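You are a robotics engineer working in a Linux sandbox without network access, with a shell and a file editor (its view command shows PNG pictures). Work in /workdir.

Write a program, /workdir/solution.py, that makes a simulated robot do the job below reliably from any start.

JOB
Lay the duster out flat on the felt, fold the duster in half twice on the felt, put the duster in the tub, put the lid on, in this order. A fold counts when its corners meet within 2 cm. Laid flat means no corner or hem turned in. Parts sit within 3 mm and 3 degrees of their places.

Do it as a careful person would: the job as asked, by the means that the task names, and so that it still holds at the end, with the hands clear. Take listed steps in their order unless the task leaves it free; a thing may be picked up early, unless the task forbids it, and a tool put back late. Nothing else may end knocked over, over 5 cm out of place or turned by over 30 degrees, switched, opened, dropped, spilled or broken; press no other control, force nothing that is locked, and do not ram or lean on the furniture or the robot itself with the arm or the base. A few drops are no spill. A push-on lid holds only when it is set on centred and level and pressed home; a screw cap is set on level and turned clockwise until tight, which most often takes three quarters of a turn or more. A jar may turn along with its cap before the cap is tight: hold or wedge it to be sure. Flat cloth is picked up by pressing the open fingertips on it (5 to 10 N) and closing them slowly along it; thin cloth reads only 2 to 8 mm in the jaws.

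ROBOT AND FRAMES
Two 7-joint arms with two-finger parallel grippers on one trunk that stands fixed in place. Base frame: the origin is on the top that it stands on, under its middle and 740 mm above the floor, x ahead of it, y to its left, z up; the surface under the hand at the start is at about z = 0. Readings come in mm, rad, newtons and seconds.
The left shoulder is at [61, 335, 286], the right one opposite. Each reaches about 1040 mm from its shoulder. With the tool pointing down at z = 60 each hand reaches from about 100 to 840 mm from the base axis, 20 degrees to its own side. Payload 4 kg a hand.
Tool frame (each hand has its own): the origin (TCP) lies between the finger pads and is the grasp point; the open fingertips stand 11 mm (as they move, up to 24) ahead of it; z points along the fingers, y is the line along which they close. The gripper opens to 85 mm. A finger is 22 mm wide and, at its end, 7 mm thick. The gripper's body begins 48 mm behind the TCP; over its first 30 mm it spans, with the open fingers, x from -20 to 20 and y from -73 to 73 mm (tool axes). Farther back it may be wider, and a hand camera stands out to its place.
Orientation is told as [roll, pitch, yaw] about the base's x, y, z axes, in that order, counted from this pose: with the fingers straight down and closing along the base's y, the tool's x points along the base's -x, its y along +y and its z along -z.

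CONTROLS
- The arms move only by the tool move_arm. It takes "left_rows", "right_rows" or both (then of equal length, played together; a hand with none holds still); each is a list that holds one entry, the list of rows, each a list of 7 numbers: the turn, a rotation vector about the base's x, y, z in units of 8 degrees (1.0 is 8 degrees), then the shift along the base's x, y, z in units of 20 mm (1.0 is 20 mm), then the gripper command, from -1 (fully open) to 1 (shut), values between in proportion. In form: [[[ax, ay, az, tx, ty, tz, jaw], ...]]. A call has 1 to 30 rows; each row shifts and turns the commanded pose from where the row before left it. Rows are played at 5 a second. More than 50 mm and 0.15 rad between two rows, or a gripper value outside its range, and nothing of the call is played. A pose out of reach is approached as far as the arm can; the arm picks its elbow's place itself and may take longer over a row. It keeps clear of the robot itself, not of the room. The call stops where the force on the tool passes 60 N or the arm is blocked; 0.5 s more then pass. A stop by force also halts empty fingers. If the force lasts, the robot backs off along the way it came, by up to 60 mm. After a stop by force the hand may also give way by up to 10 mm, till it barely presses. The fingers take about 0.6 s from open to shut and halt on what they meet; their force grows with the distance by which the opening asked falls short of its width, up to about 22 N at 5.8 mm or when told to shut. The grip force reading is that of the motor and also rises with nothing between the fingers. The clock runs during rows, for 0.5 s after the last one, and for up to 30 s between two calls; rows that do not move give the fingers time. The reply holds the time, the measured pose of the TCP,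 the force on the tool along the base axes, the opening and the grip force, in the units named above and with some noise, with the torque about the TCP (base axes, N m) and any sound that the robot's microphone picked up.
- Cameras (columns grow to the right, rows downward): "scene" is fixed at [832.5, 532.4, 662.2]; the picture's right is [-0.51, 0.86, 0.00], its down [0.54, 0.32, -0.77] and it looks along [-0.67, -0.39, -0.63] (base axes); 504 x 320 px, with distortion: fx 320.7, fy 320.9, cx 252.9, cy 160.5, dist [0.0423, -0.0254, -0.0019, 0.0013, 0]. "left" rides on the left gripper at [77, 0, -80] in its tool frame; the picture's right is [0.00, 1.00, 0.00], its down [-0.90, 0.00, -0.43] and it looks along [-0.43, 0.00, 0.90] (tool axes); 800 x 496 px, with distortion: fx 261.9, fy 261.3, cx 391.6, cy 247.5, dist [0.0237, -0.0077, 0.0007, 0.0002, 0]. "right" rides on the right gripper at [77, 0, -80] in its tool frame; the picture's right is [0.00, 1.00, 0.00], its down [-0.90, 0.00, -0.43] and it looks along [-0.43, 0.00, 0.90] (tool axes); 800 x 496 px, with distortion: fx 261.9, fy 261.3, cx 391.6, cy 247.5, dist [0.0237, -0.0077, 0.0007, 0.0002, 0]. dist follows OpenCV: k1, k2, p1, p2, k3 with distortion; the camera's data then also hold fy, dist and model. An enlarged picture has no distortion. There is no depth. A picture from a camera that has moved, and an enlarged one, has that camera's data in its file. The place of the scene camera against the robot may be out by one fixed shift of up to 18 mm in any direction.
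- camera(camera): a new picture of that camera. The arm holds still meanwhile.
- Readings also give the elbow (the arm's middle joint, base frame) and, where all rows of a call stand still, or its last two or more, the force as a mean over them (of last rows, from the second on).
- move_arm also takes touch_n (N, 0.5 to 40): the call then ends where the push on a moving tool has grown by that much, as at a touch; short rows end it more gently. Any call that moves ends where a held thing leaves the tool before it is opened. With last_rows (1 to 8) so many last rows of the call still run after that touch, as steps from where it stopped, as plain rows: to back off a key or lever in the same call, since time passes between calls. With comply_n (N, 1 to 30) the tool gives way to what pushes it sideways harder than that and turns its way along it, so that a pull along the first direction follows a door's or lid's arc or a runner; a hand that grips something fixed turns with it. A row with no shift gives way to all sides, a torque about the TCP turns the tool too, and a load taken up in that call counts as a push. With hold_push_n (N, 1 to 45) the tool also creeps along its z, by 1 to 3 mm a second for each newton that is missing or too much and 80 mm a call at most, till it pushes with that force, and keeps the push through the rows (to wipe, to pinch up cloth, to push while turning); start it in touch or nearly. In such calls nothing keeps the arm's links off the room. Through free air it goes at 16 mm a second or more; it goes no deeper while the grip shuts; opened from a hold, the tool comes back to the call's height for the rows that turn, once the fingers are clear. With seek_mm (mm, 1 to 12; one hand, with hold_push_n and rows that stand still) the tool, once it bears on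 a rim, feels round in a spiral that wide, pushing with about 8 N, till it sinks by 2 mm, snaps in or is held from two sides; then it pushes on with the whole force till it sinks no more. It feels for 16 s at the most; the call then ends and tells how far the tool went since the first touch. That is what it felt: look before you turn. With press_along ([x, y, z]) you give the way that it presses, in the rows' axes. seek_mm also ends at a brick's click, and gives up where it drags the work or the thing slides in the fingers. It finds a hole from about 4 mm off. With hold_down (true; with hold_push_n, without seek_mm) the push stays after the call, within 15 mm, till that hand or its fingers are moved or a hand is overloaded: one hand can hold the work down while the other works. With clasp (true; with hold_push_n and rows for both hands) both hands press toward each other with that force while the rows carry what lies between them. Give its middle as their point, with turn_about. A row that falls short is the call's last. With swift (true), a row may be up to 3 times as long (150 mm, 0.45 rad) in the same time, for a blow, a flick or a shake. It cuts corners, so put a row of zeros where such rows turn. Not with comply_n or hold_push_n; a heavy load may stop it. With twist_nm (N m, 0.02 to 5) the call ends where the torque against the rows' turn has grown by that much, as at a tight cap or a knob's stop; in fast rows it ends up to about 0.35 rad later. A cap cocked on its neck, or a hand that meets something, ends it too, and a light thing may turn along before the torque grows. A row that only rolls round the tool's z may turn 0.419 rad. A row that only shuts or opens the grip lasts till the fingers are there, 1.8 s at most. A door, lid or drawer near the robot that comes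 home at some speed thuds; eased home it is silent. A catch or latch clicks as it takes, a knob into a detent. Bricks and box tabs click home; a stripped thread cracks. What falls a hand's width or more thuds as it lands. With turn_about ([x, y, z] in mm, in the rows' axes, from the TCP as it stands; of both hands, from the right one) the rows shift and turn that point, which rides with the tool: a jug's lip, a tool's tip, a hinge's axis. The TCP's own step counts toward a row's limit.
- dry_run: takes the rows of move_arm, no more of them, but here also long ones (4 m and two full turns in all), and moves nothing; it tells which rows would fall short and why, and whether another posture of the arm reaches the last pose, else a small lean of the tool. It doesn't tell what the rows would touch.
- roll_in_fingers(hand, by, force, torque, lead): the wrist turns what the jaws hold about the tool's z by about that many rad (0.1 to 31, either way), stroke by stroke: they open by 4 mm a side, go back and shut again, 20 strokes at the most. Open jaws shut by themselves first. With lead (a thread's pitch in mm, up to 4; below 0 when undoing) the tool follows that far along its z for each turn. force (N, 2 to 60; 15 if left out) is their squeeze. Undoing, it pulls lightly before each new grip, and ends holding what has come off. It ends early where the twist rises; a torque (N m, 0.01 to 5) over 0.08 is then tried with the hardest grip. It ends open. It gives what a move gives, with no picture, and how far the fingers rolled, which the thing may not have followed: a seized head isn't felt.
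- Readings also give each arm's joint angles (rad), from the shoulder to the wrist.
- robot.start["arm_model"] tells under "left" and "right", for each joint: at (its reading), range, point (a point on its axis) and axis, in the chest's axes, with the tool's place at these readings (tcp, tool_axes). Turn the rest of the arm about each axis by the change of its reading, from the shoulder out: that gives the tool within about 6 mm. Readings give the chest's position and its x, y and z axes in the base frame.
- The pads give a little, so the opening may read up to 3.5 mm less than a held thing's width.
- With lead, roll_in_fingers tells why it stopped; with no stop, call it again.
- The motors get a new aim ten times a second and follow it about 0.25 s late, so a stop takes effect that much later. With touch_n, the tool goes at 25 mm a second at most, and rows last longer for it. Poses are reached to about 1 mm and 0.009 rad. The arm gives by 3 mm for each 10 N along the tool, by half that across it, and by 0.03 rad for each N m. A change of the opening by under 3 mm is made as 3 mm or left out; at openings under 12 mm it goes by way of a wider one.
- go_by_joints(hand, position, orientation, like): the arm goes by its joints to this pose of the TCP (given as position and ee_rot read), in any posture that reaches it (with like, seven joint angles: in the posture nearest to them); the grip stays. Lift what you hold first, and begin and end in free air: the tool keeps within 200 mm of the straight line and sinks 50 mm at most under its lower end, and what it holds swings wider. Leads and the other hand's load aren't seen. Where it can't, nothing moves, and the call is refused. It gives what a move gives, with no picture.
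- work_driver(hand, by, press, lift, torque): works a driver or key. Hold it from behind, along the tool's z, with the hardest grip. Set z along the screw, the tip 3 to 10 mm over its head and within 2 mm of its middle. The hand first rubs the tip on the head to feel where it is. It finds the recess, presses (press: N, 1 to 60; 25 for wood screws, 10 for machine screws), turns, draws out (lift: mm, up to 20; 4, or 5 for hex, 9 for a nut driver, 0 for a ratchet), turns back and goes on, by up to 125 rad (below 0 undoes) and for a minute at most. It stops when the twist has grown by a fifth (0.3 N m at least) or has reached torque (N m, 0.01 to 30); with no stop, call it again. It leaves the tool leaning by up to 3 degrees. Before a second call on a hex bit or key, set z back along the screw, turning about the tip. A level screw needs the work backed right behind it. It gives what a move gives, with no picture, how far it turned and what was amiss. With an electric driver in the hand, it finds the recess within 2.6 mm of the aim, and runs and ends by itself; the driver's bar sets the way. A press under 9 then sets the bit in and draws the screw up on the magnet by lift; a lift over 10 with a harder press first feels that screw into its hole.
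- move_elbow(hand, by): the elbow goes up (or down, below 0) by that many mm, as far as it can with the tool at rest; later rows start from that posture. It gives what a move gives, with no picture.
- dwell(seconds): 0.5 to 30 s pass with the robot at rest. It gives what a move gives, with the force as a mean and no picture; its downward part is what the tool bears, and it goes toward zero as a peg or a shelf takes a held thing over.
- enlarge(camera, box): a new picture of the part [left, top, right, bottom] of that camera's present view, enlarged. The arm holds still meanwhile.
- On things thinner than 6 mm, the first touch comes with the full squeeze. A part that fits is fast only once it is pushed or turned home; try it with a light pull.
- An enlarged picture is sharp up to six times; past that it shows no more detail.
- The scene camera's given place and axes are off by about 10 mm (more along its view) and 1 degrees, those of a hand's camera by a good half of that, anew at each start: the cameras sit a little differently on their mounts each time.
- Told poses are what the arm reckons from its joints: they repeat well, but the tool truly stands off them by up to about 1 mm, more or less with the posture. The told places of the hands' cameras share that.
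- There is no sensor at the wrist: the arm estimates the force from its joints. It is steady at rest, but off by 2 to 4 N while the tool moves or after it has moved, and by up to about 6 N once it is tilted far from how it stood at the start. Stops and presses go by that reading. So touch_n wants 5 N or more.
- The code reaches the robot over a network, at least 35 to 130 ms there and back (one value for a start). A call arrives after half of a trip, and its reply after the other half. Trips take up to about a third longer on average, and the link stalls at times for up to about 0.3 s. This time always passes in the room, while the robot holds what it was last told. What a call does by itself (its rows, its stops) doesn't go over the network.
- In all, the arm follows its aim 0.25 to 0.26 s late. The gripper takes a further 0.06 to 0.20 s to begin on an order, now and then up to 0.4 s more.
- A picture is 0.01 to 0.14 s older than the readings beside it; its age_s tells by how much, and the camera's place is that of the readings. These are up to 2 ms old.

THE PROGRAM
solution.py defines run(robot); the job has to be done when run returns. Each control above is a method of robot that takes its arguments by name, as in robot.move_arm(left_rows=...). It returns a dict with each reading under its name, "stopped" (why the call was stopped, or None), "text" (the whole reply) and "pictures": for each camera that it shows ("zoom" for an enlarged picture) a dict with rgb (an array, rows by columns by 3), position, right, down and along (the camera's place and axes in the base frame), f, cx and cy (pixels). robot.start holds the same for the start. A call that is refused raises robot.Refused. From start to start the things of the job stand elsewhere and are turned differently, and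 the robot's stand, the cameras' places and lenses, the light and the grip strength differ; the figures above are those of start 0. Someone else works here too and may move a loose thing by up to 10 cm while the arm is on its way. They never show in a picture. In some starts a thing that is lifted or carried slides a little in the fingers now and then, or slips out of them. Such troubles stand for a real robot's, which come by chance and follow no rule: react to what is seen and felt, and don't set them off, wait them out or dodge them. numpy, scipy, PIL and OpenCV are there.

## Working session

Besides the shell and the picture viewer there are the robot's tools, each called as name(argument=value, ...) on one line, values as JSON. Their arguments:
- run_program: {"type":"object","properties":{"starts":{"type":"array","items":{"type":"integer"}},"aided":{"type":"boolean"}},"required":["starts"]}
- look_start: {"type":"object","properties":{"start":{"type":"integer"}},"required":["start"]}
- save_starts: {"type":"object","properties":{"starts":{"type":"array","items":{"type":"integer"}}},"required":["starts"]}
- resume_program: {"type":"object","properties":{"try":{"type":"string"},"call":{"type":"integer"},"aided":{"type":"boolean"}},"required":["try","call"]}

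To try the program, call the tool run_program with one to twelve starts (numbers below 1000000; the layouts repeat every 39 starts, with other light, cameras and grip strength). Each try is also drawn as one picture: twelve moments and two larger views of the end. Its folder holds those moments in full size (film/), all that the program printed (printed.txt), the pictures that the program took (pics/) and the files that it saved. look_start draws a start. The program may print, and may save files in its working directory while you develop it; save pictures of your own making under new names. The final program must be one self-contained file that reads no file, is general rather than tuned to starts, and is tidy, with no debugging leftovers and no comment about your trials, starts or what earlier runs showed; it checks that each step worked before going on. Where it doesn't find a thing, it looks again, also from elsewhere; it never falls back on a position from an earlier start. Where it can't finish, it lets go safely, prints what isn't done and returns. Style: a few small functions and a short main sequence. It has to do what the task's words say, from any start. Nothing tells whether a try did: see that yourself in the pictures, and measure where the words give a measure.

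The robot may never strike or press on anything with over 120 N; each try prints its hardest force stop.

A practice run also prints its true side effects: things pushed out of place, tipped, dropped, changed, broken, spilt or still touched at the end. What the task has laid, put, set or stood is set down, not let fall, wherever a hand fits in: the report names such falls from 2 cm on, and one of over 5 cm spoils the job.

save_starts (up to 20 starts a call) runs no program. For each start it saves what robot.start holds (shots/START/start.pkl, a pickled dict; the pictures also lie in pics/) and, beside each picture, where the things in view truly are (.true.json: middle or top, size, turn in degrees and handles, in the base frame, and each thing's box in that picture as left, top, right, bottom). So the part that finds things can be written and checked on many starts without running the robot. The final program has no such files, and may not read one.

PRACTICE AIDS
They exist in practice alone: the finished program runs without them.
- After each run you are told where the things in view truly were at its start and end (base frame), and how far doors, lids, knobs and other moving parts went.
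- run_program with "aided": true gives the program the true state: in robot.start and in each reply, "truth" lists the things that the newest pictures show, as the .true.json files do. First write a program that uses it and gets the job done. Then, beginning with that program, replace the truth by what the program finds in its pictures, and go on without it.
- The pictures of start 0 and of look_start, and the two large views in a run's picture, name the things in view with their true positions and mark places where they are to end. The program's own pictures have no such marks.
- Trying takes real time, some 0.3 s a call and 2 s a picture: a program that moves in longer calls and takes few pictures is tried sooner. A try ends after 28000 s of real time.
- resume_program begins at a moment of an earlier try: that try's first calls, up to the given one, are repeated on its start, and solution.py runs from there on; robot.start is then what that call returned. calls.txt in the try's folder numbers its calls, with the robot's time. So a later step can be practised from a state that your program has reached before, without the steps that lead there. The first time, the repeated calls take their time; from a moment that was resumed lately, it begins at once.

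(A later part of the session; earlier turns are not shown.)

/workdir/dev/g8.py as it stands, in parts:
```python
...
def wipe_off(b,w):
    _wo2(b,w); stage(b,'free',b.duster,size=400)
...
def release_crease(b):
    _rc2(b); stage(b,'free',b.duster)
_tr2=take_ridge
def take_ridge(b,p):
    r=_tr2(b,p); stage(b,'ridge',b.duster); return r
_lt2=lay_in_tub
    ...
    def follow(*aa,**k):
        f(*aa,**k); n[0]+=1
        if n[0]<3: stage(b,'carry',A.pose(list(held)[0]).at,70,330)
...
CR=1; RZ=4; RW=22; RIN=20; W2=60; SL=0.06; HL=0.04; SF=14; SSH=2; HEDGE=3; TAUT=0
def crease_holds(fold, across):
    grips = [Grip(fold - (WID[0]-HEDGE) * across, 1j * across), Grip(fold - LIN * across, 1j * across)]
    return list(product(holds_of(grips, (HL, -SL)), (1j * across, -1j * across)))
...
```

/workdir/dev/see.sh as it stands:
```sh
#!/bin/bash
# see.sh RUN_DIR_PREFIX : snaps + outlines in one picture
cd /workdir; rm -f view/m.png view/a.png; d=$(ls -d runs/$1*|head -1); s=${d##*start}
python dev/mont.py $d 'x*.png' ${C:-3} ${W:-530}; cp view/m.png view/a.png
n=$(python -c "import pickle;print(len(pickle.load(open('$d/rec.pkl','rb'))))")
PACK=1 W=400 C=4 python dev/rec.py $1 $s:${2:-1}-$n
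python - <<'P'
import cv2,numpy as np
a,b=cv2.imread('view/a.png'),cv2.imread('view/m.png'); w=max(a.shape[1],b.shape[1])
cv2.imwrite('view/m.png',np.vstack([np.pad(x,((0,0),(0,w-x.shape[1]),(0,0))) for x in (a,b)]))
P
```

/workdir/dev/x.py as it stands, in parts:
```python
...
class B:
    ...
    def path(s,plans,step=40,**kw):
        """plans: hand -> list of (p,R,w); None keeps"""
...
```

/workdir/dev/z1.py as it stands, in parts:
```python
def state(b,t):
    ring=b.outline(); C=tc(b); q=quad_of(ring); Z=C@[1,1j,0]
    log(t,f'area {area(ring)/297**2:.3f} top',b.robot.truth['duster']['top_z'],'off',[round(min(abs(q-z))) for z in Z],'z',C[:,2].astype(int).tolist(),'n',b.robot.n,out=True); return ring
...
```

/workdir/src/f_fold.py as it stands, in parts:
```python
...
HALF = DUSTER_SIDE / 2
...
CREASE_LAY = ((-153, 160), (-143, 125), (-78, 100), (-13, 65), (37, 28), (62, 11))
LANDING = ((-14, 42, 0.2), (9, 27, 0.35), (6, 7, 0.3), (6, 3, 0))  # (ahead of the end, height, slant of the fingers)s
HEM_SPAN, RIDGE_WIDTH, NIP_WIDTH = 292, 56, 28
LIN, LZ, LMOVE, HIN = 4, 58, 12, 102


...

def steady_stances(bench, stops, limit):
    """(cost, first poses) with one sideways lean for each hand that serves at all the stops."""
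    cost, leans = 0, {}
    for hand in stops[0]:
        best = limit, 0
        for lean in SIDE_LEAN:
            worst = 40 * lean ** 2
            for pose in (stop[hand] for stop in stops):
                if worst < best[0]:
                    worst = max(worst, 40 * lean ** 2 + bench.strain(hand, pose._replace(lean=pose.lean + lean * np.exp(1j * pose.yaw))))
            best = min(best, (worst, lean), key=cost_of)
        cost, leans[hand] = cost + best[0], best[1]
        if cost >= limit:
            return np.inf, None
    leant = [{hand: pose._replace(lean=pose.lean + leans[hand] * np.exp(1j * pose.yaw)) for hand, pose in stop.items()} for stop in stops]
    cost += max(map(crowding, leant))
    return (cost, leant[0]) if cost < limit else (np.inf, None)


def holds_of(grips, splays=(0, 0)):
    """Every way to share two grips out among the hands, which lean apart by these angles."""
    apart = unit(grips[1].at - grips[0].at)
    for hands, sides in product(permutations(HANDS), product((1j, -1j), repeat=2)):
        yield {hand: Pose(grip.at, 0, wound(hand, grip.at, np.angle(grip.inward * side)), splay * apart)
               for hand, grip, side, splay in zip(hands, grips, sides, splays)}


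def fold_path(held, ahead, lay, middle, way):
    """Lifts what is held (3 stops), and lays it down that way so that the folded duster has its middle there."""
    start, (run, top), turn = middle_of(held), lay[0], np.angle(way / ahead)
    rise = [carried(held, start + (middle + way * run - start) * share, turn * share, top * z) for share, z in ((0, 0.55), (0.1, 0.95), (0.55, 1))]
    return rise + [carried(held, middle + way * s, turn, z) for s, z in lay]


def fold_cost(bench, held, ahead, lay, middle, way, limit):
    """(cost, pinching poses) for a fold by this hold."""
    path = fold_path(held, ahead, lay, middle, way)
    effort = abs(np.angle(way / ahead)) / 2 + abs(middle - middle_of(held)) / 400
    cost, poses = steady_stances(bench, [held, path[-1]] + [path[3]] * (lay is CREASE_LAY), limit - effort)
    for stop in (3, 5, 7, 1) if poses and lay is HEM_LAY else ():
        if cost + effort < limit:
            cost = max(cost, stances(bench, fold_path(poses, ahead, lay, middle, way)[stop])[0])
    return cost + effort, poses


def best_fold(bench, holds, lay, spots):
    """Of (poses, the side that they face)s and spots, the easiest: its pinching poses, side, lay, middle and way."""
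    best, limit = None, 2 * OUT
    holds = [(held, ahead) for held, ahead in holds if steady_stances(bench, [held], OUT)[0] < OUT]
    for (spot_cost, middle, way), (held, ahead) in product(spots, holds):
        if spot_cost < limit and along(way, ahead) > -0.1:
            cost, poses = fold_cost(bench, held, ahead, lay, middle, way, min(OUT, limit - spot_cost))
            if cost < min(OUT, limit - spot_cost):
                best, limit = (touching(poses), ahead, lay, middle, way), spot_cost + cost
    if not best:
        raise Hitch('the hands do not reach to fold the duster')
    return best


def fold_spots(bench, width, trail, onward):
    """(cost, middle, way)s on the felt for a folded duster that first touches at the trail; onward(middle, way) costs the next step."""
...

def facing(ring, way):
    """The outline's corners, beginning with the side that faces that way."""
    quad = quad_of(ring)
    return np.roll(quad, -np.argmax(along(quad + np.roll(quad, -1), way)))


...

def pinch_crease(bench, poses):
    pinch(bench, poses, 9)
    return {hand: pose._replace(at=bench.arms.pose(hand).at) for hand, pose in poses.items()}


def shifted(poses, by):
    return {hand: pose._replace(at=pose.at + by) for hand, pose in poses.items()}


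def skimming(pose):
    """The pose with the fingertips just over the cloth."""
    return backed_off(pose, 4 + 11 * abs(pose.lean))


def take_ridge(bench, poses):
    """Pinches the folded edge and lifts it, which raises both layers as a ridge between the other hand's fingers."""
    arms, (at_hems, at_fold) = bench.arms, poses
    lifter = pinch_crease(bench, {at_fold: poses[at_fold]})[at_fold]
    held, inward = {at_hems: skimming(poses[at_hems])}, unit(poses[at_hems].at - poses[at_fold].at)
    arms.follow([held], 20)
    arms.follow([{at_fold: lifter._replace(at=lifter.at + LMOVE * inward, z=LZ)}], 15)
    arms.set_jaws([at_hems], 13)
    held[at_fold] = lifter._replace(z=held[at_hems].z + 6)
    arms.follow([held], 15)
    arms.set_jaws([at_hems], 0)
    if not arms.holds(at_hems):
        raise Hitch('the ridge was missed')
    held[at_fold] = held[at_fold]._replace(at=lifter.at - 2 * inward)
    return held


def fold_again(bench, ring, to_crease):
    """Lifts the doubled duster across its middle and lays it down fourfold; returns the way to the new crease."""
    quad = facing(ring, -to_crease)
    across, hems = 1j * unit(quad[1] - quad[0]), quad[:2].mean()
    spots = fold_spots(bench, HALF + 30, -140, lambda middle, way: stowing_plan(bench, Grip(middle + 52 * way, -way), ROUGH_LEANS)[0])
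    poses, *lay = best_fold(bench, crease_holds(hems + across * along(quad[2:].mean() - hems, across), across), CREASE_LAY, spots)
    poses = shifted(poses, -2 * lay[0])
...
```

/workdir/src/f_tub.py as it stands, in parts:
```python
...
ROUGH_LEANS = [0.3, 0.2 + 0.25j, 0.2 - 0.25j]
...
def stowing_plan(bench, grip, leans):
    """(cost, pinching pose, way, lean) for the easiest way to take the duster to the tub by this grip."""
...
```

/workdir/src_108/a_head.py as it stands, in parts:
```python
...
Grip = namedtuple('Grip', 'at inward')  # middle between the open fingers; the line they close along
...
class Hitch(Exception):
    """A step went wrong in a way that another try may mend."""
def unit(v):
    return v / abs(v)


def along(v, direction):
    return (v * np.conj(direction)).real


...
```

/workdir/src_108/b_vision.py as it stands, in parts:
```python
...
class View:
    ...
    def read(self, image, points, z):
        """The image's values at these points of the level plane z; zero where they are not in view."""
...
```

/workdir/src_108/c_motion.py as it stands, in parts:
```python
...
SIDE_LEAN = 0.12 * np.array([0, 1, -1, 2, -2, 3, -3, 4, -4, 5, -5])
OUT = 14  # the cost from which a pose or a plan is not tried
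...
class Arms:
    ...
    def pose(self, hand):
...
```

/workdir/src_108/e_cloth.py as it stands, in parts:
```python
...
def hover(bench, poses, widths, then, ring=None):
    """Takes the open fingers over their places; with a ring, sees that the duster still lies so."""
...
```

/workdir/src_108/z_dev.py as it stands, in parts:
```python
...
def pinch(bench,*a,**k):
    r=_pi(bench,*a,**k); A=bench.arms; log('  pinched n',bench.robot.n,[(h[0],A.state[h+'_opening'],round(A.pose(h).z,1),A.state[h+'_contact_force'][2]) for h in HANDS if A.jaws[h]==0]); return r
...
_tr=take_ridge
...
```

```bash
cd /workdir; cat src/b_vision.py src/z_dev.py; cat dev/multi.py dev/o.sh dev/build.sh
```

```text
# ---------------------------------------------------------------- pictures

class View:
    """A picture with its camera's geometry; `mount` corrects the camera's told place and axes."""

    def __init__(self, picture, mount=np.zeros(6)):
        self.picture, self.mount = picture, mount
        self.rgb = np.asarray(picture['rgb'], np.float32)
        self.red, self.blue, self.light = tones(self.rgb)
        self.wood = (abs(self.red) < 0.08) & (abs(self.blue) < 0.1) & (self.light > -0.35)
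        self.warm = (self.red > -0.13) & (self.red < 0.15) & (self.light > -1.6)

    def frame(self, mount):
        told = np.array([self.picture[k] for k in ('right', 'down', 'along')], float)
        axes = Rotation.from_rotvec(mount[3:] / 1000).as_matrix() @ told
        return np.array(self.picture['position']) + mount[:3] @ told, axes

    def rays(self, points, z):
        place, axes = self.frame(self.mount)
        return (xyz(points, z) - place) @ axes.T

    def landing(self, rays, z, mount):
        place, axes = self.frame(mount)
        ways = rays @ axes
        hits = place + ways * ((z - place[2]) / ways[:, 2])[:, None]
        return hits[:, 0] + 1j * hits[:, 1]

    def read(self, image, points, z):
        """The image's values at these points of the level plane z; zero where they are not in view."""
        lens, rays = self.picture, self.rays(points, z)
        x, y = (rays[..., i] / np.maximum(rays[..., 2], 1) for i in (0, 1))
        k1, k2, p1, p2 = lens.get('dist', np.zeros(5))[:4]
        r2 = x * x + y * y
        radial = 1 + k1 * r2 + k2 * r2 * r2
        u = lens['cx'] + lens['f'] * (x * radial + 2 * p1 * x * y + p2 * (r2 + 2 * x * x))
        v = lens['cy'] + lens.get('fy', lens['f']) * (y * radial + 2 * p2 * x * y + p1 * (r2 + 2 * y * y))
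        u[r2 > 3.5] = -9
        return cv2.remap(np.float32(image), np.float32(u), np.float32(v), cv2.INTER_LINEAR)

    def shows(self, kind):
        """Which pixels have that thing's colour."""
        if kind.name == 'lid':
            return self.red < -0.35
        grey = (abs(self.red + 0.19) < 0.08) & (abs(self.blue - 0.36) < 0.14)
        if kind is FELT:
            return grey & (abs(self.light + 0.5) < 0.4)
        return grey & (self.light > 0) | (kind is FULL_TUB) & self.warm & (self.blue < -0.16)


def tones(rgb):
    """Log redness, blueness and lightness of each pixel, counted from those of the wooden top."""
    log = np.log(cv2.GaussianBlur(rgb, (0, 0), 0.7) + 4)
    tone = np.dstack([log[..., 0] - log[..., 1], log[..., 2] - log[..., 1], log[..., 1]])
    sample, wood = tone[::4, ::4].reshape(-1, 3), np.array([0.19, -0.37, 5.1])
    for spread in (0.15, 0.1, 0.07):
        like = sample[(abs(sample - wood) < [spread, spread, 0.4]).all(1)]
        if len(like) > 100:
            wood = np.median(like, 0)
    return np.moveaxis(tone - wood.astype(np.float32), -1, 0)


def search(views, kind, around, radius):
    """The square of that kind that fits the views best, to some mm, or None."""
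    step = 6
    points = grid(around, radius + kind.side * 0.7, step)
    votes = sum(view.read(view.shows(kind) - (1.0 * view.wood if kind is FELT else 0.5 * ~view.shows(kind)), points, kind.top)
                for view in views)
    size, box = len(points), round(kind.side / step) | 1
    middle, found = (size - 1) / 2, []
    for degrees in range(0, 90, 2):
        turned = cv2.warpAffine(votes, cv2.getRotationMatrix2D((middle, middle), degrees, 1), (size, size))
        inner, outer = (cv2.boxFilter(turned, -1, (n, n), normalize=False, borderType=cv2.BORDER_CONSTANT)
                        for n in (box, box + 8))
        _, score, _, (col, row) = cv2.minMaxLoc(2 * inner - outer)
        axis = np.exp(1j * np.radians(degrees))
        found.append((score, Square(around + axis * step * complex(col - middle, row - middle), axis, kind.side)))
    score, square = max(found, key=lambda entry: entry[0])
    return square if score > 0.3 * box * box else None


def edge_rays(view, kind, square, span):
    """Camera rays to the colour edges near the square's sides, and the side that each belongs to."""
    offsets = np.arange(-span - 2, span + 2.1, 0.5)
    sides = np.repeat(QUARTERS, 40)
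    feet = square.side * (0.5 + 1j * np.tile(np.linspace(-0.46, 0.46, 40), 4))
    points = square.at + square.axis * sides[:, None] * (feet[:, None] + offsets)
    profile = view.read(view.rgb @ np.float32(kind.edge_colour), points, kind.top)
    in_view = view.read(view.light > -1.2, points, kind.top)[:, :len(offsets) // 2 + 4].min(1) > 0.9
    slope = gaussian_filter1d(profile, 1.5, axis=1, order=1)
    rows, peak = np.arange(len(feet)), slope[:, 3:-3].argmax(1) + 3
    before, top, after = (slope[rows, peak + k] for k in (-1, 0, 1))
    shift = 0.5 * np.clip((before - after) / np.minimum(2 * (before - 2 * top + after), -1e-6), -1, 1)
    good = in_view & (top > 3)
    return view.rays(points[rows, peak] + square.axis * sides * shift, kind.top)[good], sides[good]


def refine(views, kind, square, calibrate=False):
    """Fits the square to its edges: with its apparent size, or else with the camera's mount. None if unseen."""
    for span in (16, 7, 3):
        edges = [edge_rays(view, kind, square, span) for view in views]

        def misses(x):
            mount = x[3:] if calibrate else views[0].mount
            side = kind.side if calibrate else x[3]
            gaps = [along(view.landing(rays, kind.top, mount) - complex(*x[:2]), sides * np.exp(1j * x[2])) - side / 2
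                    for view, (rays, sides) in zip(views, edges)]
            softened = np.arcsinh(np.concatenate(gaps) * 9 / span) * span / 9
            return np.r_[softened, x[3:] / 8 if calibrate else (side - kind.side) / 20]

        start = [square.at.real, square.at.imag, np.angle(square.axis), *(views[0].mount if calibrate else [square.side])]
        fit = least_squares(misses, start, x_scale='jac')
        square = Square(complex(*fit.x[:2]), np.exp(1j * fit.x[2]), kind.side if calibrate else fit.x[3])
        for view in views if calibrate else ():
            view.mount = fit.x[3:]
    return square if (abs(fit.fun) < 0.6).sum() > 50 * len(views) else None


def locate(view, kind, around, radius):
    """The square of that kind near that place, as exactly as the view shows it, or None."""
    rough = search([view], kind, around, radius)
    return rough and (refine([view], kind, rough) or rough)


def strayed(view, kind, square):
    """Whether the view shows much of that thing beside the place where it should be."""
    points = grid(square.at, kind.side / 2 + 100, 5, square.axis)
    seen = view.read(view.shows(kind), points, 0) * view.read(view.shows(kind), points, kind.top)
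    return seen[outside(square, points) > 12].sum() * 5 ** 2 > 1000


def duster_ring(views, around, radius, step, felt, tub):
    """The duster's outline on the table as points 2 mm apart, anticlockwise, or None."""
    points = grid(around, radius, step)
    limit = np.where(outside(felt, points) < -3 * step, 0.03, -0.16)
    mask = np.zeros(points.shape, bool)
    for view in views:
        mask |= (view.read(view.blue, points, 2) < limit) & (view.read(view.warm, points, 2) > 0.5)
    if tub:
        mask &= outside(tub, points) > 0
    mask = cv2.morphologyEx(np.uint8(mask), cv2.MORPH_OPEN, np.ones((2, 2) if step > 3 else (3, 3)))
    contours = cv2.findContours(mask, cv2.RETR_EXTERNAL, cv2.CHAIN_APPROX_NONE)[0]
    contour = max(contours, key=cv2.contourArea, default=None)
    if contour is None or cv2.contourArea(contour) * step ** 2 < 3000:
        return None
    ring = gaussian_filter1d(points[contour[:, 0, 1], contour[:, 0, 0]], 1, mode='wrap')
    ring = ring if area(ring) > 0 else ring[::-1]
    way = np.cumsum(abs(ring - np.roll(ring, 1)))
    return np.interp(np.arange(0, way[-1], 2), way, ring, period=way[-1])


def area(ring):
    return (np.conj(ring) * np.roll(ring, -1)).imag.sum() / 2


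def corners_of(ring):
    """The outline's jutting corners in their order; blunt is how much of the tip is missing."""
    turn = np.angle((np.roll(ring, -12) - ring) / (ring - np.roll(ring, 12)))
    corners = []
    for index in np.flatnonzero((turn > 0.5) & (turn == maximum_filter1d(turn, 19, mode='wrap'))):
        near = np.roll(ring, -index)
        before, after = near[-13:-5].mean(), near[6:14].mean()
        back, forth = unit(near[-23:-15].mean() - before), unit(near[16:24].mean() - after)
        angle = np.angle(back / forth) % (2 * np.pi)
        if 0.2 < angle < 2.7:
            inward = unit(back + forth)
            tip = min(near[np.arange(-8, 9)], key=lambda point: along(point, inward))
            corners.append(Corner(tip, inward, angle, along(tip - crossing(before, back, after, forth), inward), index))
    return corners


def sides_of(ring, corners):
    """(corner, next corner, how far the outline between them strays from straight) all round."""
    for a, b in zip(corners, corners[1:] + corners[:1]):
        if a is not b:
            points = np.roll(ring, -a.index)[:(b.index - a.index) % len(ring)]
            yield a, b, abs(along(points - a.at, 1j * unit(b.at - a.at))).max()


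def quad_of(ring):
    """Where the lines along the four sides of a roughly oblong outline meet, anticlockwise, a longest side first."""
    box = cv2.boxPoints(cv2.minAreaRect(np.float32(np.c_[ring.real, ring.imag]))) @ [1, 1j]
    ends = sorted(np.argmin(abs(ring - corner)) for corner in box)
    lines = []
    for first, last in zip(ends, ends[1:] + [ends[0] + len(ring)]):
        stretch = np.take(ring, np.linspace(first, last + 1, 40).astype(int), mode='wrap')
        lines.append((stretch[5:20].mean(), stretch[20:35].mean() - stretch[5:20].mean()))
    quad = np.array([crossing(*lines[k - 1], *lines[k]) for k in range(4)])
    return np.roll(quad, -np.argmax(abs(np.roll(quad, -1) - quad)))


def crossing(point, way, other_point, other_way):
    return point + way * along(other_point - point, 1j * other_way) / (along(way, 1j * other_way) or 1e-9)


def still_there(view, ring, near, slack):
    """Whether the duster's outline near that place is still where the ring has it."""
    outward = -1j * unit(np.roll(ring, -3) - np.roll(ring, 3))
    points = (ring + outward * np.array([[-slack], [slack]]))[:, abs(ring - near) < 170]
    inner, outer = view.read(view.blue < -0.16, points, 2) > 0.5
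    clear = view.read(view.light > -1, points, 2).min(0) > 0.9
    return ((~inner | outer) & clear).sum() <= 0.3 * clear.sum() + 2


# ---- dev tail
import time, pickle, sys, traceback
T0=time.time(); REC=[]
def log(*a,out=False):
    t=f"[{time.time()-T0:.0f}] "+' '.join(str(x).replace("np.float64","").replace("np.complex128","") for x in a)
    open('log.txt','a').write(t+'\n')
    if out: print(t)
def fmt(p): return f'({p.at.real:.0f},{p.at.imag:.0f},{p.z:.0f} y{np.degrees(p.yaw):.0f} l{np.degrees(abs(p.lean)):.0f})'
def fmts(P): return ' '.join(h[0]+fmt(p) for h,p in P.items())
class Spy:
    def __init__(s,r): SPY[:]=[s]; s.r=r; s.start=r.start; s.Refused=r.Refused; s.truth={}; s.n=0; s.t=0
    def __getattr__(s,name):
        f=getattr(s.r,name)
        def g(**k):
            s.n+=1
            if s.t>LIMIT: raise SystemError('time limit')
            try: r=f(**k)
            except s.Refused as e: log(s.n,'REFUSED',name,e); raise
            if r.get("t",s.t)-s.t>14: log(s.n,"LONG",name,round(r["t"]-s.t,1))
            s.last=r
            s.t=r.get("t",s.t)
            if name in('camera','enlarge'): s.truth.update({t['name']:t for t in r.get('truth',[])})
            if name=='dry_run':
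                for key in r:
                    if 'fall short' in key: log(s.n,'dry',key[:5],r[key].split("(",1)[-1][:60])
            elif r.get('stopped'): log(s.n,'touch' if 'as much as' in r['stopped'] else 'STOP',r['stopped'][11:30 if 'as much as' in r['stopped'] else 100])
            if name=='move_elbow': log(s.n,'elbow',k['hand'],r[k['hand']+'_elbow'])
            return r
        return g
def sq(q): return None if not q else f'({q.at.real:.1f},{q.at.imag:.1f} {np.degrees(np.angle(q.axis)):.1f} {q.side:.1f})'
def save(): pickle.dump(REC,open('rec.pkl','wb'))
_bm=best_move
def best_move(bench,moves):
    t=time.time(); r=_bm(bench,moves); d=[c for c,m in moves if m is r[0]][0]
    log(f'  move V3 doubt {d:.1f}',fmts(r[1]),'->',fmts(r[2][-1]),f'{time.time()-t:.1f}s'); REC[-1]['grips']=[g.at for g in r[0].grips]; REC[-1]['tag']=REC[-1].get('tag','')+f' {len(r[1])}h'; save(); return r
_st=stretch
def stretch(bench,sure):
    a=bench.arms; s0=abs(a.pose('left').at-a.pose('right').at); _st(bench,sure); r=abs(a.pose("left").at-a.pose("right").at); log(f"  stretch {int(sure)} {s0:.0f}->{r:.0f}",a.state['left_opening'],a.state['right_opening']); return r
_pi=pinch
def pinch(bench,*a,**k):
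    r=_pi(bench,*a,**k); A=bench.arms; log('  pinched n',bench.robot.n,[(h[0],A.state[h+'_opening'],round(A.pose(h).z,1),A.state[h+'_contact_force'][2]) for h in HANDS if A.jaws[h]==0]); return r
_ld=Bench.look_down
def look_down(s,*a,**k): s.lastview=_ld(s,*a,**k); return s.lastview
Bench.look_down=look_down
_ol=Bench.outline
def outline(b):
    ring=_ol(b); spy=b.robot
    d=spy.truth.get('duster',{}); cs=corners_of(ring); v=b.ringview
    P=grid(ring.mean(),260,1.0,b.felt.axis)[::-1]
    REC.append(dict(ring=ring,truth=d,img=v.read(v.rgb,P,2).astype(np.uint8),P0=P[0,0],ax=b.felt.axis,n=spy.n)); save()
    pickle.dump({k:v for k,v in vars(b).items() if k in('wall','mounts','duster','last_held','middle')} | {k:tuple(getattr(b,k)) for k in ('felt','tub','lid')},open(f'bench{spy.n}.pkl','wb'))
    log(f'#{len(REC)} n{spy.n} t{spy.t:.0f} area {area(ring)/297**2:.3f} open',d.get('lies_open'),[(round(np.degrees(c.angle)),round(c.blunt)) for c in cs] if len(cs)<6 else len(cs))
    return ring
Bench.outline=outline
_run=run
def run(robot):
    spy=Spy(robot); b=Bench(spy)
    try: test(spy,b) if 'test' in globals() else _run(spy)
    except Exception as e:
        log('EXC',repr(e),[(f.name,f.lineno) for f in traceback.extract_tb(e.__traceback__)][1:],out=True)
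    log('end t',spy.t,'calls',spy.n,[round(area(r['ring'])/297**2,2) for r in REC],out=True)

def wrap(name,show):
    f=globals()[name]
    def g(*a,**k):
        t=time.time(); r=f(*a,**k); log(' ',name,show(r,*a),f'{time.time()-t:.0f}s'); return r
    globals()[name]=g
wrap('best_fold',lambda r,*a:fmts(r[0])+' -> '+fmts(fold_path(*r)[-1]))
wrap('lid_plan',lambda r,*a:r[0]+fmt(r[1])+f' turn {r[2]:.2f}')
wrap('fold_spots',lambda r,*a:f'{len(r)} best {r[0][0]:.1f}' if r else 'none')
def corners4(b):
    d=b.robot.truth.get('duster')
    if d: C=np.array(d['own_corners']); return [round(np.linalg.norm(C[i]-C[j])) for i,j in ((0,1),(1,2),(2,3),(3,0),(0,2),(1,3))]
_if=is_folded
def is_folded(b,ring,way,width):
    r=_if(b,ring,way,width); quad=facing(ring,way); local=(ring-quad[:2].mean())/(1j*unit(quad[1]-quad[0]))
    REC[-1].setdefault('checks',[]).append((way,width,r)); save()
    log(f'  folded? {width:.0f} {int(r)} n{b.robot.n} len {local.real.max():.0f} wid {np.ptp(local.imag):.0f} way {np.degrees(np.angle(way)):.0f}',corners4(b),relq(b,ring.mean(),way),out=abs(area(ring)/HALF/width-1)<0.4); return r
_sd=set_down
def set_down(b): log('HITCH',b.robot.n,sys.exc_info()[1],out=True); _sd(b)

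wrap('locate',lambda r,v,k,at,*a:f'{k.name} {k.top:.0f} {sq(r)} off {abs(r.at-at) if r else -1:.1f}')
wrap('sized_up',lambda r,*a:f'{sq(r[0])} top {r[1]:.1f}')
wrap('lower_lid',lambda r,b,h,*a:f'{r} {fmt(b.arms.pose(h))} F{b.arms.state[h+"_contact_force"]} n{b.robot.n}')
_ln=lies_neatly
def lies_neatly(b,ring):
    r=_ln(b,ring); sd=cv2.minAreaRect(np.float32(np.c_[ring.real,ring.imag]))[1]
    log(f'  neat? {int(r)} n{b.robot.n} {sd[0]:.0f}x{sd[1]:.0f} fill {area(ring)/np.prod(sd):.2f} out {outside(b.tub,ring).max():.0f}',corners4(b),out=True); return r
_hi=Hitch.__init__
def hi(s,m):
    _hi(s,m); log('hitch:',m,[f.name for f in traceback.extract_stack()[-5:-1]],SPY[0].n if SPY else '',*([SPY[0].last['text'].replace('\n',' | ')[:900]] if 'get there' in m else []))
Hitch.__init__=hi
SPY=[]

LIMIT=800
_lt=lay_in_tub
def lay_in_tub(b,held,*a):
    b.robot.camera(camera='scene'); h,=held; log('  stow pinch',h,b.arms.state[h+'_opening'],corners4(b),fmts(held),out=True); _lt(b,held,*a)
_sm=smooth
def smooth(b,ring): log('  smooth n',b.robot.n); REC[-1]['tag']='smooth'; _sm(b,ring)

_kt=Bench.keep_track
def kt(b,view):
    b.ringview=view; t,l=b.tub,b.lid; _kt(b,view)
    if (t,l)!=(b.tub,b.lid): log('  TRACK tub',round(abs(t.at-b.tub.at)),'lid',round(abs(l.at-b.lid.at)),out=True)
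Bench.keep_track=kt

_so=sweep_out
def sweep_out(b,ring,c): log('  sweep n',b.robot.n,round(c.blunt)); REC[-1]['tag']='sweep'; _so(b,ring,c)
_to=turn_over
def turn_over(b,*a): log('  turn n',b.robot.n); REC[-1]['tag']='turn'; _to(b,*a)
_th=try_hold
def try_hold(b,hands,w):
    A=b.arms; pl=A.play; got=[]
    def play(*a,**k):
        r=pl(*a,**k); got.append([(h[0],A.state[h+'_opening']) for h in hands]); return r
    A.play=play
    try: _th(b,hands,w)
    finally: del A.play; log('  tried',got[0])
_wo=wipe_off
def wipe_off(b,w):
    A=b.arms; log('  wipe',[(h[0],A.state[h+'_opening'],fmt(A.pose(h))) for h in b.creeps]); _wo(b,w)


def relq(b,at,way):
    d=b.robot.truth.get('duster')
    if d: Q=(np.array(d['own_corners'])@[1,1j,0]-at)/way; return sorted((round(q.imag),round(q.real)) for q in Q)
_cs=corner_seen
def corner_seen(b,h,near,inw,reach):
    r=_cs(b,h,near,inw,reach); d=b.robot.truth.get('duster'); t=''
    if d: C=np.array(d['own_corners']); Z=C@[1,1j,0]; k=np.argsort(abs(Z-r))[:2]; t=[(np.round((Z[i]-r)/-inw),int(C[i,2])) for i in k if abs(Z[i]-r)<30]
    log('  corner',h,h in b.mounts,'n',b.robot.n,'vs plan',np.round((r-near)/-inw),'true-seen',t); return r
_tr=take_ridge
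def take_ridge(b,poses):
    held=_tr(b,poses); b.robot.camera(camera='scene'); ahead=1j*unit(np.subtract(*[p.at for p in held.values()]))
    log('  crease n',b.robot.n,[(h[0],b.arms.state[h+'_opening'],round(abs(p.lean),2)) for h,p in held.items()],relq(b,middle_of(held),ahead),out=True); return held
LIMIT=900
# multi.py harness.py 'params' TRY/N ... : build a program that resumes from any of these moments
import sys,subprocess,pickle
h,par,pts=sys.argv[1],sys.argv[2],sys.argv[3:]
S={}
for p in pts:
    tr,n=p.split('/'); n,_,bn=n.partition(':'); S[p]=(open(f'/workdir/runs/{tr}/bench{bn or n}.pkl','rb').read(),[l for l in open(f'/workdir/runs/{tr}/calls.txt') if l.split()[0].rstrip(':.')==n][0])
import re
T={k:(v[0],float(re.search(r't\s*=?\s*([0-9.]+)',v[1]).group(1)) if re.search(r'\bt\s*=?\s*([0-9.]+)',v[1]) else float(re.findall(r'[0-9]+\.[0-9]+',v[1])[0])) for k,v in S.items()}
print({k:v[1] for k,v in T.items()})
tail=f'POINTS={T!r}\n'+open('/workdir/dev/resume.py').read().replace("d=pickle.loads(SAVED)","t=spy.dwell(seconds=0.5)['t']; key=min(POINTS,key=lambda k:abs(POINTS[k][1]-t)); KEY[:]=[key]; d=pickle.loads(POINTS[key][0]); log(key,t)")+'KEY=[]\nLIMIT=5000\n'+open('/workdir/dev/common.py').read()+open('/workdir/dev/'+h).read()+'\n'+par+'\n'
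open('/tmp/res_tail.py','w').write(tail); subprocess.run(['/workdir/dev/build.sh','/tmp/res_tail.py'])
#!/bin/bash
cd /workdir; date; cut -c1-220 runs/$1_*/log.txt | grep -v -E 'touch|elbow|LONG|fold_spots|_start'; W=400 C=4 bash dev/see.sh $1 ${2:-2}
#!/bin/bash
cd /workdir/src; cat a_head.py b_vision.py c_motion.py d_bench.py $(ls e_*.py f_*.py 2>/dev/null) z_dev.py $1 > /workdir/solution.py; python -c "exec(open('/workdir/solution.py').read())"
```

```bash
cd /workdir; python dev/multi.py g8.py 'FROM,TO=1,2; LIN=17; HEDGE=8; HL=0; SL=0.22; W2=44; SF=8; CR=1; SSH=0' 109_start61/154:25; cat dev/common.py | head -60; cat dev/resume.py
```

```text
{'109_start61/154:25': 290.9}
def meet(spy):
    d=spy.truth.get('duster')
    if d: C=np.array(d['own_corners']); return [round(np.linalg.norm(C[i]-C[j])) for i,j in ((0,1),(1,2),(2,3),(3,0),(0,2),(1,3))]
K=[0]
def snap(b,tag,at,size=330,z=20):
    p=b.robot.start.get('pictures',{}).get('scene') or SCENE.get('p') or SCENE.setdefault('p',b.robot.camera(camera='scene')['pictures']['scene'])
    d=xyz(at,z)-p['position']; r=d@p['along']; u=p['cx']+p['f']*(d@p['right'])/r; v=p['cy']+p['f']*(d@p['down'])/r; h=p['f']*size/r/2
    im=b.robot.enlarge(camera='scene',box=[int(max(0,u-h)),int(max(0,v-h*.66)),int(min(504,u+h)),int(min(320,v+h*.66))])['pictures']['zoom']['rgb']
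    K[0]+=1; cv2.imwrite(f'x{K[0]:02d}_{tag}.png',np.asarray(im)[...,::-1])
SCENE={}
def rel(b,way,tag):
    """true corners in the frame of the way, from the hands' middle"""
    d=b.robot.truth.get('duster'); C=np.array(d['own_corners']); P=(C[:,0]+1j*C[:,1]); m=P.mean(); Q=(P-m)/way
    log(tag,'along',np.round(Q.real).astype(int).tolist(),'across',np.round(Q.imag).astype(int).tolist(),'z',C[:,2].astype(int).tolist(),'max',max(meet(b.robot)),out=True)
def tc(b): return np.array(b.robot.truth['duster']['own_corners'])
def own(b,hand,tag,box=(330,215,450,325)):
    im=b.robot.enlarge(camera=hand,box=list(box))['pictures']['zoom']['rgb']; K[0]+=1
    im=np.clip(255*(np.asarray(im)/255.)**0.6,0,255).astype(np.uint8); cv2.imwrite(f'x{K[0]:02d}_{tag}.png',im[...,::-1])
def land(b,P,F=8):
    A=b.arms; A.follow([{h:backed_off(p,22) for h,p in P.items()}],20); A.feel([{h:backed_off(p,1) for h,p in P.items()}],5,F)
def restore(spy,b,tr,n):
    """bench as saved at an earlier look"""
    d=pickle.loads(SAVED)
    for k,v in d.items(): setattr(b,k,Square(*v) if k in('felt','tub','lid') else v)
    if isinstance(b.wall,tuple): b.wall=b.wall[0]
    b.arms.state=spy.dwell(seconds=0.5)
    for h in HANDS: b.arms.jaws[h]=round(b.arms.state[h+'_opening']) if b.arms.state[h+'_opening']>12 else 0
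```

resume_program(try="109_start61", call=154, aided=true)

```text
start 61: the program ran to its end; ended at 332 s after 24 calls; force stops 0; side effects: none; picture: runs/121_start61/film.png
truly, at the start (base frame, mm): duster middle [190.0, 95.0, 16.0], its own corners [[292.0, 111.0, 1.0], [260.0, 24.0, 6.0], [116.0, 127.0, 1.0], [179.0, 187.0, 1.0]], 27% lying open; felt top [474.0, 276.0, 0.0], turned 45.0 degrees; duster tub top [773.0, 429.0, 4.0], turned 51.0 degrees; tub middle [773.0, 429.0, 25.0], turned 51.0 degrees; tub lid middle [538.0, 570.0, 17.0], turned -167.0 degrees
truly, at the end (base frame, mm): duster middle [396.0, 282.0, 3.0], its own corners [[341.0, 200.0, 1.0], [344.0, 196.0, 1.0], [346.0, 194.0, 5.0], [339.0, 211.0, 1.0]], 26% lying open; felt top [474.0, 276.0, 0.0], turned 45.0 degrees; duster tub top [773.0, 429.0, 4.0], turned 51.0 degrees; tub middle [773.0, 429.0, 25.0], turned 51.0 degrees; tub lid middle [538.0, 570.0, 17.0], turned -167.0 degrees
[6]   folded? 297 1 n5 len 152 wid 303 way 14 [295, 5, 291, 10, 292, 293] [(-151, -67), (-148, -65), (143, -68), (144, -78)]
[48] pinched [(338, 424, 2), (401, 171, 1), (401, 174, 5), (346, 423, 4)] [261, 5, 255, 8, 258, 258] [2.4, 3.2]
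[83] hang [(364, 127, 20), (375, 108, 20), (378, 106, 21), (369, 130, 25)] [22, 4, 26, 8, 25, 23] [2.4, 3.2]
[120] laid [(341, 200, 1), (344, 197, 1), (346, 194, 5), (339, 211, 1)] [4, 5, 19, 11, 9, 15] [2.4, 3.2]
[136] free [(341, 200, 1), (344, 196, 1), (346, 194, 5), (339, 211, 1)] [5, 5, 19, 11, 9, 16] [18.4, 18.0]
[146]   folded? 148 1 n24 len 151 wid 152 way 105 [5, 5, 19, 11, 9, 16] [(73, -70), (75, -68), (76, -52), (77, -63)]
[146] end t 332.1 calls 24 [(0.49), (0.25)]
```

```bash
cd /workdir; bash dev/o.sh 121
```

```text
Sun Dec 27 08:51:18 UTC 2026
[6] #1 n5 t295 area 0.494 open 0.51 [(90, 6), (92, 1), (89, 3), (88, 2)]
[6]   folded? 297 1 n5 len 152 wid 303 way 14 [295, 5, 291, 10, 292, 293] [(-151, -67), (-148, -65), (143, -68), (144, -78)]
[9]   best_fold r(383,279,0 y14 l0) l(501,309,0 y-166 l13) -> r(325,321,11 y15 l0) l(443,352,11 y-165 l13) 0s
[45]   pinched n 12 [('l', 2.4, (3.3), 7.8), ('r', 3.2, (1.5), 8.8)]
[48] pinched [(338, 424, 2), (401, 171, 1), (401, 174, 5), (346, 423, 4)] [261, 5, 255, 8, 258, 258] [2.4, 3.2]
[83] hang [(364, 127, 20), (375, 108, 20), (378, 106, 21), (369, 130, 25)] [22, 4, 26, 8, 25, 23] [2.4, 3.2]
[120] laid [(341, 200, 1), (344, 197, 1), (346, 194, 5), (339, 211, 1)] [4, 5, 19, 11, 9, 15] [2.4, 3.2]
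[136] free [(341, 200, 1), (344, 196, 1), (346, 194, 5), (339, 211, 1)] [5, 5, 19, 11, 9, 16] [18.4, 18.0]
[146] #2 n24 t332 area 0.251 open 0.26 [(88, 3), (90, 3), (92, 0), (84, 5)]
[146]   folded? 148 1 n24 len 151 wid 152 way 105 [5, 5, 19, 11, 9, 16] [(73, -70), (75, -68), (76, -52), (77, -63)]
[146] end t 332.1 calls 24 [(0.49), (0.25)]
```

View /workdir/view/m.png

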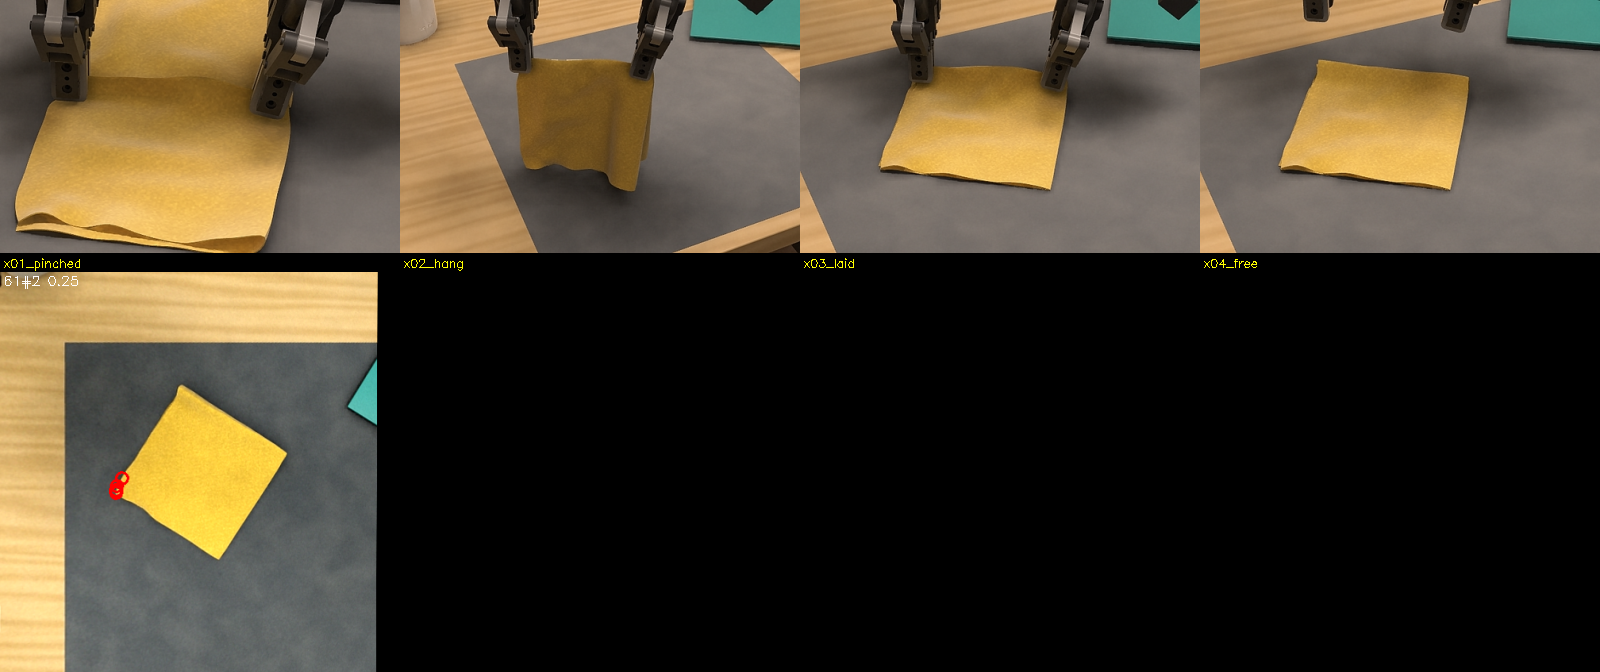

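```bash
cd /workdir; cp -r src src_121; python - <<'E'
import re
p='src/f_fold.py'; s=open(p).read()
s=s.replace("""HEM_SPAN, RIDGE_WIDTH, NIP_WIDTH = 292, 56, 28
LIN, LZ, LMOVE, HIN = 4, 58, 12, 102
""","""HEM_SPAN = 292
TWO_LAYERS = 2.6, 5.8  # what the jaws read when they clamp a loop of both layers
""")
s=s.replace('''def steady_stances(bench, stops, limit):
    """(cost, first poses) with one sideways lean for each hand that serves at all the stops."""
    cost, leans = 0, {}
    for hand in stops[0]:
        best = limit, 0
        for lean in SIDE_LEAN:
''','''def steady_stances(bench, stops, limit, upright=False):
    """(cost, first poses) with one sideways lean for each hand that serves at all the stops; the first may have to be upright."""
    cost, leans = 0, {}
    for hand in stops[0]:
        best = limit, 0
        for lean in [0] if upright and not leans else SIDE_LEAN:
''')
s=s.replace("""    cost, poses = steady_stances(bench, [held, path[-1]] + [path[3]] * (lay is CREASE_LAY), limit - effort)
""","""    cost, poses = steady_stances(bench, [held, path[-1]] + [path[3]] * (lay is CREASE_LAY), limit - effort, lay is CREASE_LAY)
""")
s=s.replace("if steady_stances(bench, [held], OUT)[0] < OUT]","if steady_stances(bench, [held], OUT, lay is CREASE_LAY)[0] < OUT]")
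a=s.index('def crease_holds'); b=s.index('def facing')
s=s[:a]+'''def crease_holds(hems, fold):
    """The holds across the doubled duster, at these points of its hems and of its folded edge."""
    across = unit(fold - hems)
    grips = [Grip(hems + 8 * across, 1j * across), Grip(fold - 8 * across, 1j * across)]
    return list(product(holds_of(grips, (0, -0.22)), (1j * across, -1j * across)))


def second_fold_cost(bench, middle, way):
    best = OUT
    for (held, ahead), shift in product(crease_holds(middle + 73 * way, middle - 73 * way), (0, -60)):
        best = min(best, fold_cost(bench, held, ahead, CREASE_LAY, middle + shift * ahead, ahead, best)[0])
    return best


'''+s[b:]
a=s.index('def pinch_crease'); b=s.index('def is_folded')
s=s[:a]+'''def shifted(poses, by):
    return {hand: pose._replace(at=pose.at + by) for hand, pose in poses.items()}


def take_crease(bench, poses, ahead, width):
    """Pinches up a loop of the doubled duster; at the hems the jaws must read both layers, or the inner one would fall out."""
    arms, (at_hems, _) = bench.arms, poses
    pinch(bench, poses, 8, [ahead * (width / 2 - 2)] * 2)
    if not TWO_LAYERS[0] < arms.state[at_hems + '_opening'] < TWO_LAYERS[1]:
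        wipe_off(bench, width + 6)
        raise Hitch('the pinch missed a layer')
    return {hand: pose._replace(at=arms.pose(hand).at) for hand, pose in poses.items()}


def fold_again(bench, ring, to_crease):
    """Lifts the doubled duster across its middle and lays it down fourfold; returns the way to the new crease."""
    quad = facing(ring, -to_crease)
    across, width = 1j * unit(quad[1] - quad[0]), 44 + 4 * (0, 1, -1, 2)[bench.hitches % 4]
    depths = along(ring - quad[:2].mean(), across)[abs(along(ring - quad.mean(), 1j * across)) < 26]
    hems, fold = (quad.mean() + across * (depths[side].mean() - along(quad.mean() - quad[0], across)) for side in (depths < 60, depths > 60))
    spots = fold_spots(bench, HALF + 30, -140, lambda middle, way: stowing_plan(bench, Grip(middle + 52 * way, -way), ROUGH_LEANS)[0])
    poses, *lay = best_fold(bench, crease_holds(hems, fold), CREASE_LAY, spots)
    poses = shifted(poses, -4 * lay[0])  # the half that comes to lie below has the longer way round
    hover(bench, poses, [width] * 2, fold_path(poses, *lay), ring)
    path, bench.duster = fold_path(take_crease(bench, poses, lay[0], width), *lay), lay[-2]
    bench.arms.follow(path[:4], 25)
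    bench.arms.follow(path[4:], 20)
    release_crease(bench)
    return lay[-1]


'''+s[b:]
open(p,'w').write(s)
p='src/z_dev.py'; s=open(p).read()
s=s.replace("_tr=take_ridge\ndef take_ridge(b,poses):\n    held=_tr(b,poses);","_tr=take_crease\ndef take_crease(b,poses,*a):\n    held=_tr(b,poses,*a);")
open(p,'w').write(s)
for p in('dev/g3.py','dev/g8.py'):
    s=open(p).read()
    s=s.replace("_tr2=take_ridge\ndef take_ridge(b,p):\n    r=_tr2(b,p);","_tr2=take_crease\ndef take_crease(b,p,*a):\n    r=_tr2(b,p,*a);")
    open(p,'w').write(s)
E
python dev/multi.py g3.py 'FROM,TO=2,3; CREASE=np.exp(1j*np.radians(105))' 121_start61/178:24; cat dev/mock.py
```

```text
{'121_start61/178:24': 332.2}
# kinematic stand-in robot with a painted table, to catch plain errors
import os,pickle,json,sys,numpy as np,cv2
from scipy.spatial.transform import Rotation as R
class Mock:
    class Refused(Exception): pass
    def __init__(s,n):
        s.start=pickle.load(open(f'/workdir/shots/{n}/start.pkl','rb')); s.st=dict(s.start); s.T={t['name']:t for t in json.load(open(f'/workdir/shots/{n}/pics/000_scene.true.json'))['things']}
        c=complex(*s.T['duster']['centre'][:2]); s.cloth=c+np.array([90,40+70j,-90+30j,-60-60j,30-70j]); s.lays=0; s.T={k:dict(v) for k,v in s.T.items()}
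    def paint(s,p):
        H,W=p['rgb'].shape[:2]; v,u=np.mgrid[:H,:W]; d=((u-p['cx'])/p['f'])[...,None]*p['right']+((v-p['cy'])/p['f'])[...,None]*p['down']+p['along']
        def at(z): t=(z-p['position'][2])/np.minimum(d[...,2],-1e-3); return p['position'][0]+t*d[...,0]+1j*(p['position'][1]+t*d[...,1])
        def loc(n,z): t=s.T[n]; return (at(z)-complex(*t.get('top',t.get('centre'))[:2]))*np.exp(-1j*np.radians(t['yaw']))
        box=lambda q,h:(abs(q.real)<h)&(abs(q.imag)<h)
        im=np.zeros((H,W,3),np.uint8)+np.uint8([70,50,40]); q=loc('felt',0); im[(q.imag>-225)&(q.imag<540)&(abs(q.real)<800)]=200,165,113; im[box(q,210)]=98,99,100
        a=at(2); m=np.ones((H,W),bool)
        for i in range(len(s.cloth)): m&=((a-s.cloth[i-1])/(s.cloth[i]-s.cloth[i-1])).imag>0
        im[m]=200,165,80; im[box(loc('tub lid',s.T['tub lid'].get('z',10)),96)]=50,150,140
        if 'z' not in s.T['tub lid']: im[box(loc('tub',50),95)]=225,225,222
        p=dict(p,rgb=cv2.GaussianBlur(im,(0,0),0.8)); p.pop('dist',None); return p
    def cam(s,c):
        p=dict(s.start['pictures'][c])
        if c!='scene':
            M=R.from_euler('xyz',s.st[c+'_ee_rot']).as_matrix()@np.diag([-1,1,-1])
            p.update(position=s.st[c+'_position']+M@[77,0,-80],right=M@[0,1,0],down=M@[-.9023,0,-.431],along=M@[-.431,0,.9023])
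        return p
    def camera(s,camera): return {'pictures':{camera:s.paint(s.cam(camera))}}
    def enlarge(s,camera,box):
        p=s.cam(camera); k=800/(box[2]-box[0]); p.update(f=p['f']*k,fy=p['f']*k,cx=(p['cx']-box[0])*k,cy=(p['cy']-box[1])*k); return {'pictures':{'zoom':s.paint(p)}}
    def dry_run(s,**k): return {}
    def move_elbow(s,**k): return s.st
    def dwell(s,**k):
        s.st=dict(s.st,t=s.st['t']+30); s.n=getattr(s,'n',0)+1
        if s.n>int(os.environ.get('N',3)): raise SystemError('enough')
        return s.st
    def move_arm(s,**k):
        s.st=st=dict(s.st); stop='touch_n' in k and len(k)==3 and st['left_position'][2]>200
        for h,sh,sg in (('left',61+335j,-1),('right',61-335j,1)):
            for r in k.get(h+'_rows',[[]])[0][:2 if stop else 99]:
                assert len(r)==7 and np.linalg.norm(r[3:6])*20<=50 and np.linalg.norm(r[:3])*np.radians(8)<=0.15 and abs(r[6])<=1,r
                st[h+'_position']=np.array(st[h+'_position'])+20*np.array(r[3:6]); rot=R.from_rotvec(np.radians(8)*np.array(r[:3]))*R.from_euler('xyz',st[h+'_ee_rot']); st[h+'_ee_rot']=rot.as_euler('xyz')
                was=st[h+'_opening']; st[h+'_opening']=max((1-r[6])*42.5,4.5); st[h+'_gripper_force']=20; st[h+'_contact_force']=[0,0,0]
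                if was<5<st[h+'_opening'] and h==[x for x in ('left','right') if x+'_rows' in k][0]: s.lays+=1; s.laid()
            p=st[h+'_position']; b=np.angle(complex(*p[:2])-sh); j=list(st[h+'_joint angles']); j[6]=sg*np.angle(np.exp(1j*(st[h+'_ee_rot'][2]-b+np.pi))); st[h+'_joint angles']=j; st[h+'_elbow']=[sh.real,sh.imag,700]
        st['stopped']='touch' if stop else None; return st
    def laid(s):
        f=s.T['felt']; c=complex(*f['top'][:2]); a=np.exp(1j*np.radians(f['yaw'])); sqr=np.array([1+1j,-1+1j,-1-1j,1-1j])
        shapes=[np.array([200,-20+90j,-200,-20-90j]),np.array([148+148j,-148+148j,-148-100j,-100-148j,148-148j]),148.5*sqr,148.5*sqr.real+74j*sqr.imag,74*sqr]
        s.cloth=c+a*(-40+shapes[min(s.lays-1,4)])
if __name__=='__main__':
    g={}; exec(compile(open('/workdir/solution.py').read(),'solution.py','exec'),g)
    import os; os.chdir('/tmp')
    for n in sys.argv[1:]: print('== start',n); g['run'](Mock(int(n)))
```

resume_program(try="121_start61", call=178, aided=true)

```text
start 61: the program ran to its end; ended at 352 s after 14 calls; force stops 0; side effects: duster is still touched; picture: runs/122_start61/film.png
truly, at the start (base frame, mm): duster middle [190.0, 95.0, 16.0], its own corners [[292.0, 111.0, 1.0], [260.0, 24.0, 6.0], [116.0, 127.0, 1.0], [179.0, 187.0, 1.0]], 27% lying open; felt top [474.0, 276.0, 0.0], turned 45.0 degrees; duster tub top [773.0, 429.0, 4.0], turned 51.0 degrees; tub middle [773.0, 429.0, 25.0], turned 51.0 degrees; tub lid middle [538.0, 570.0, 17.0], turned -167.0 degrees
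truly, at the end (base frame, mm): duster middle [395.0, 282.0, 6.0], its own corners [[334.0, 208.0, 1.0], [337.0, 205.0, 1.0], [339.0, 203.0, 5.0], [333.0, 219.0, 1.0]], 21% lying open; felt top [474.0, 276.0, 0.0], turned 45.0 degrees; duster tub top [773.0, 429.0, 4.0], turned 51.0 degrees; tub middle [773.0, 429.0, 25.0], turned 51.0 degrees; tub lid middle [538.0, 570.0, 17.0], turned -167.0 degrees
[117]   folded? 148 1 n5 len 151 wid 151 way 105 [5, 5, 19, 11, 9, 16] [(73, -70), (75, -68), (76, -52), (77, -63)]
[146] EXC Hitch('the pinch missed some layers') [('test', 1750), ('stow', 1346)]
[146] end t 352.3 calls 14 [(0.25)]
```

```bash
cd /workdir; cat runs/122_start61/log.txt; tail -n 6 runs/122_start61/calls.txt | cut -c1-400; ls runs/122_start61 runs/122_start61/film | head -40
```

```text
[114] 1 LONG dwell 333.3
[114] 121_start61/178:24 333.3
[117] #1 n5 t336 area 0.251 open 0.26 [(85, 4), (89, 3), (90, 3), (90, 1)]
[117]   folded? 148 1 n5 len 151 wid 151 way 105 [5, 5, 19, 11, 9, 16] [(73, -70), (75, -68), (76, -52), (77, -63)]
[146] hitch: the pinch missed some layers ['<module>', 'run', 'test', 'stow'] 14
[146] EXC Hitch('the pinch missed some layers') [('test', 1750), ('stow', 1346)]
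[146] end t 352.3 calls 14 [(0.25)]
187 340.2 s dry_run
188 344.3 s move_arm
189 344.4 s camera
190 345.7 s move_arm
191 347.3 s move_arm
192 352.3 s move_arm
runs/122_start61:
bench5.pkl
calls.txt
film
film.png
log.txt
pics
printed.txt
rec.pkl
solution.py

runs/122_start61/film:
00_291s.png
01_291s.png
02_306s.png
03_306s.png
04_306s.png
05_323s.png
06_323s.png
07_344s.png
08_344s.png
09_344s.png
10_352s.png
11_352s.png
```

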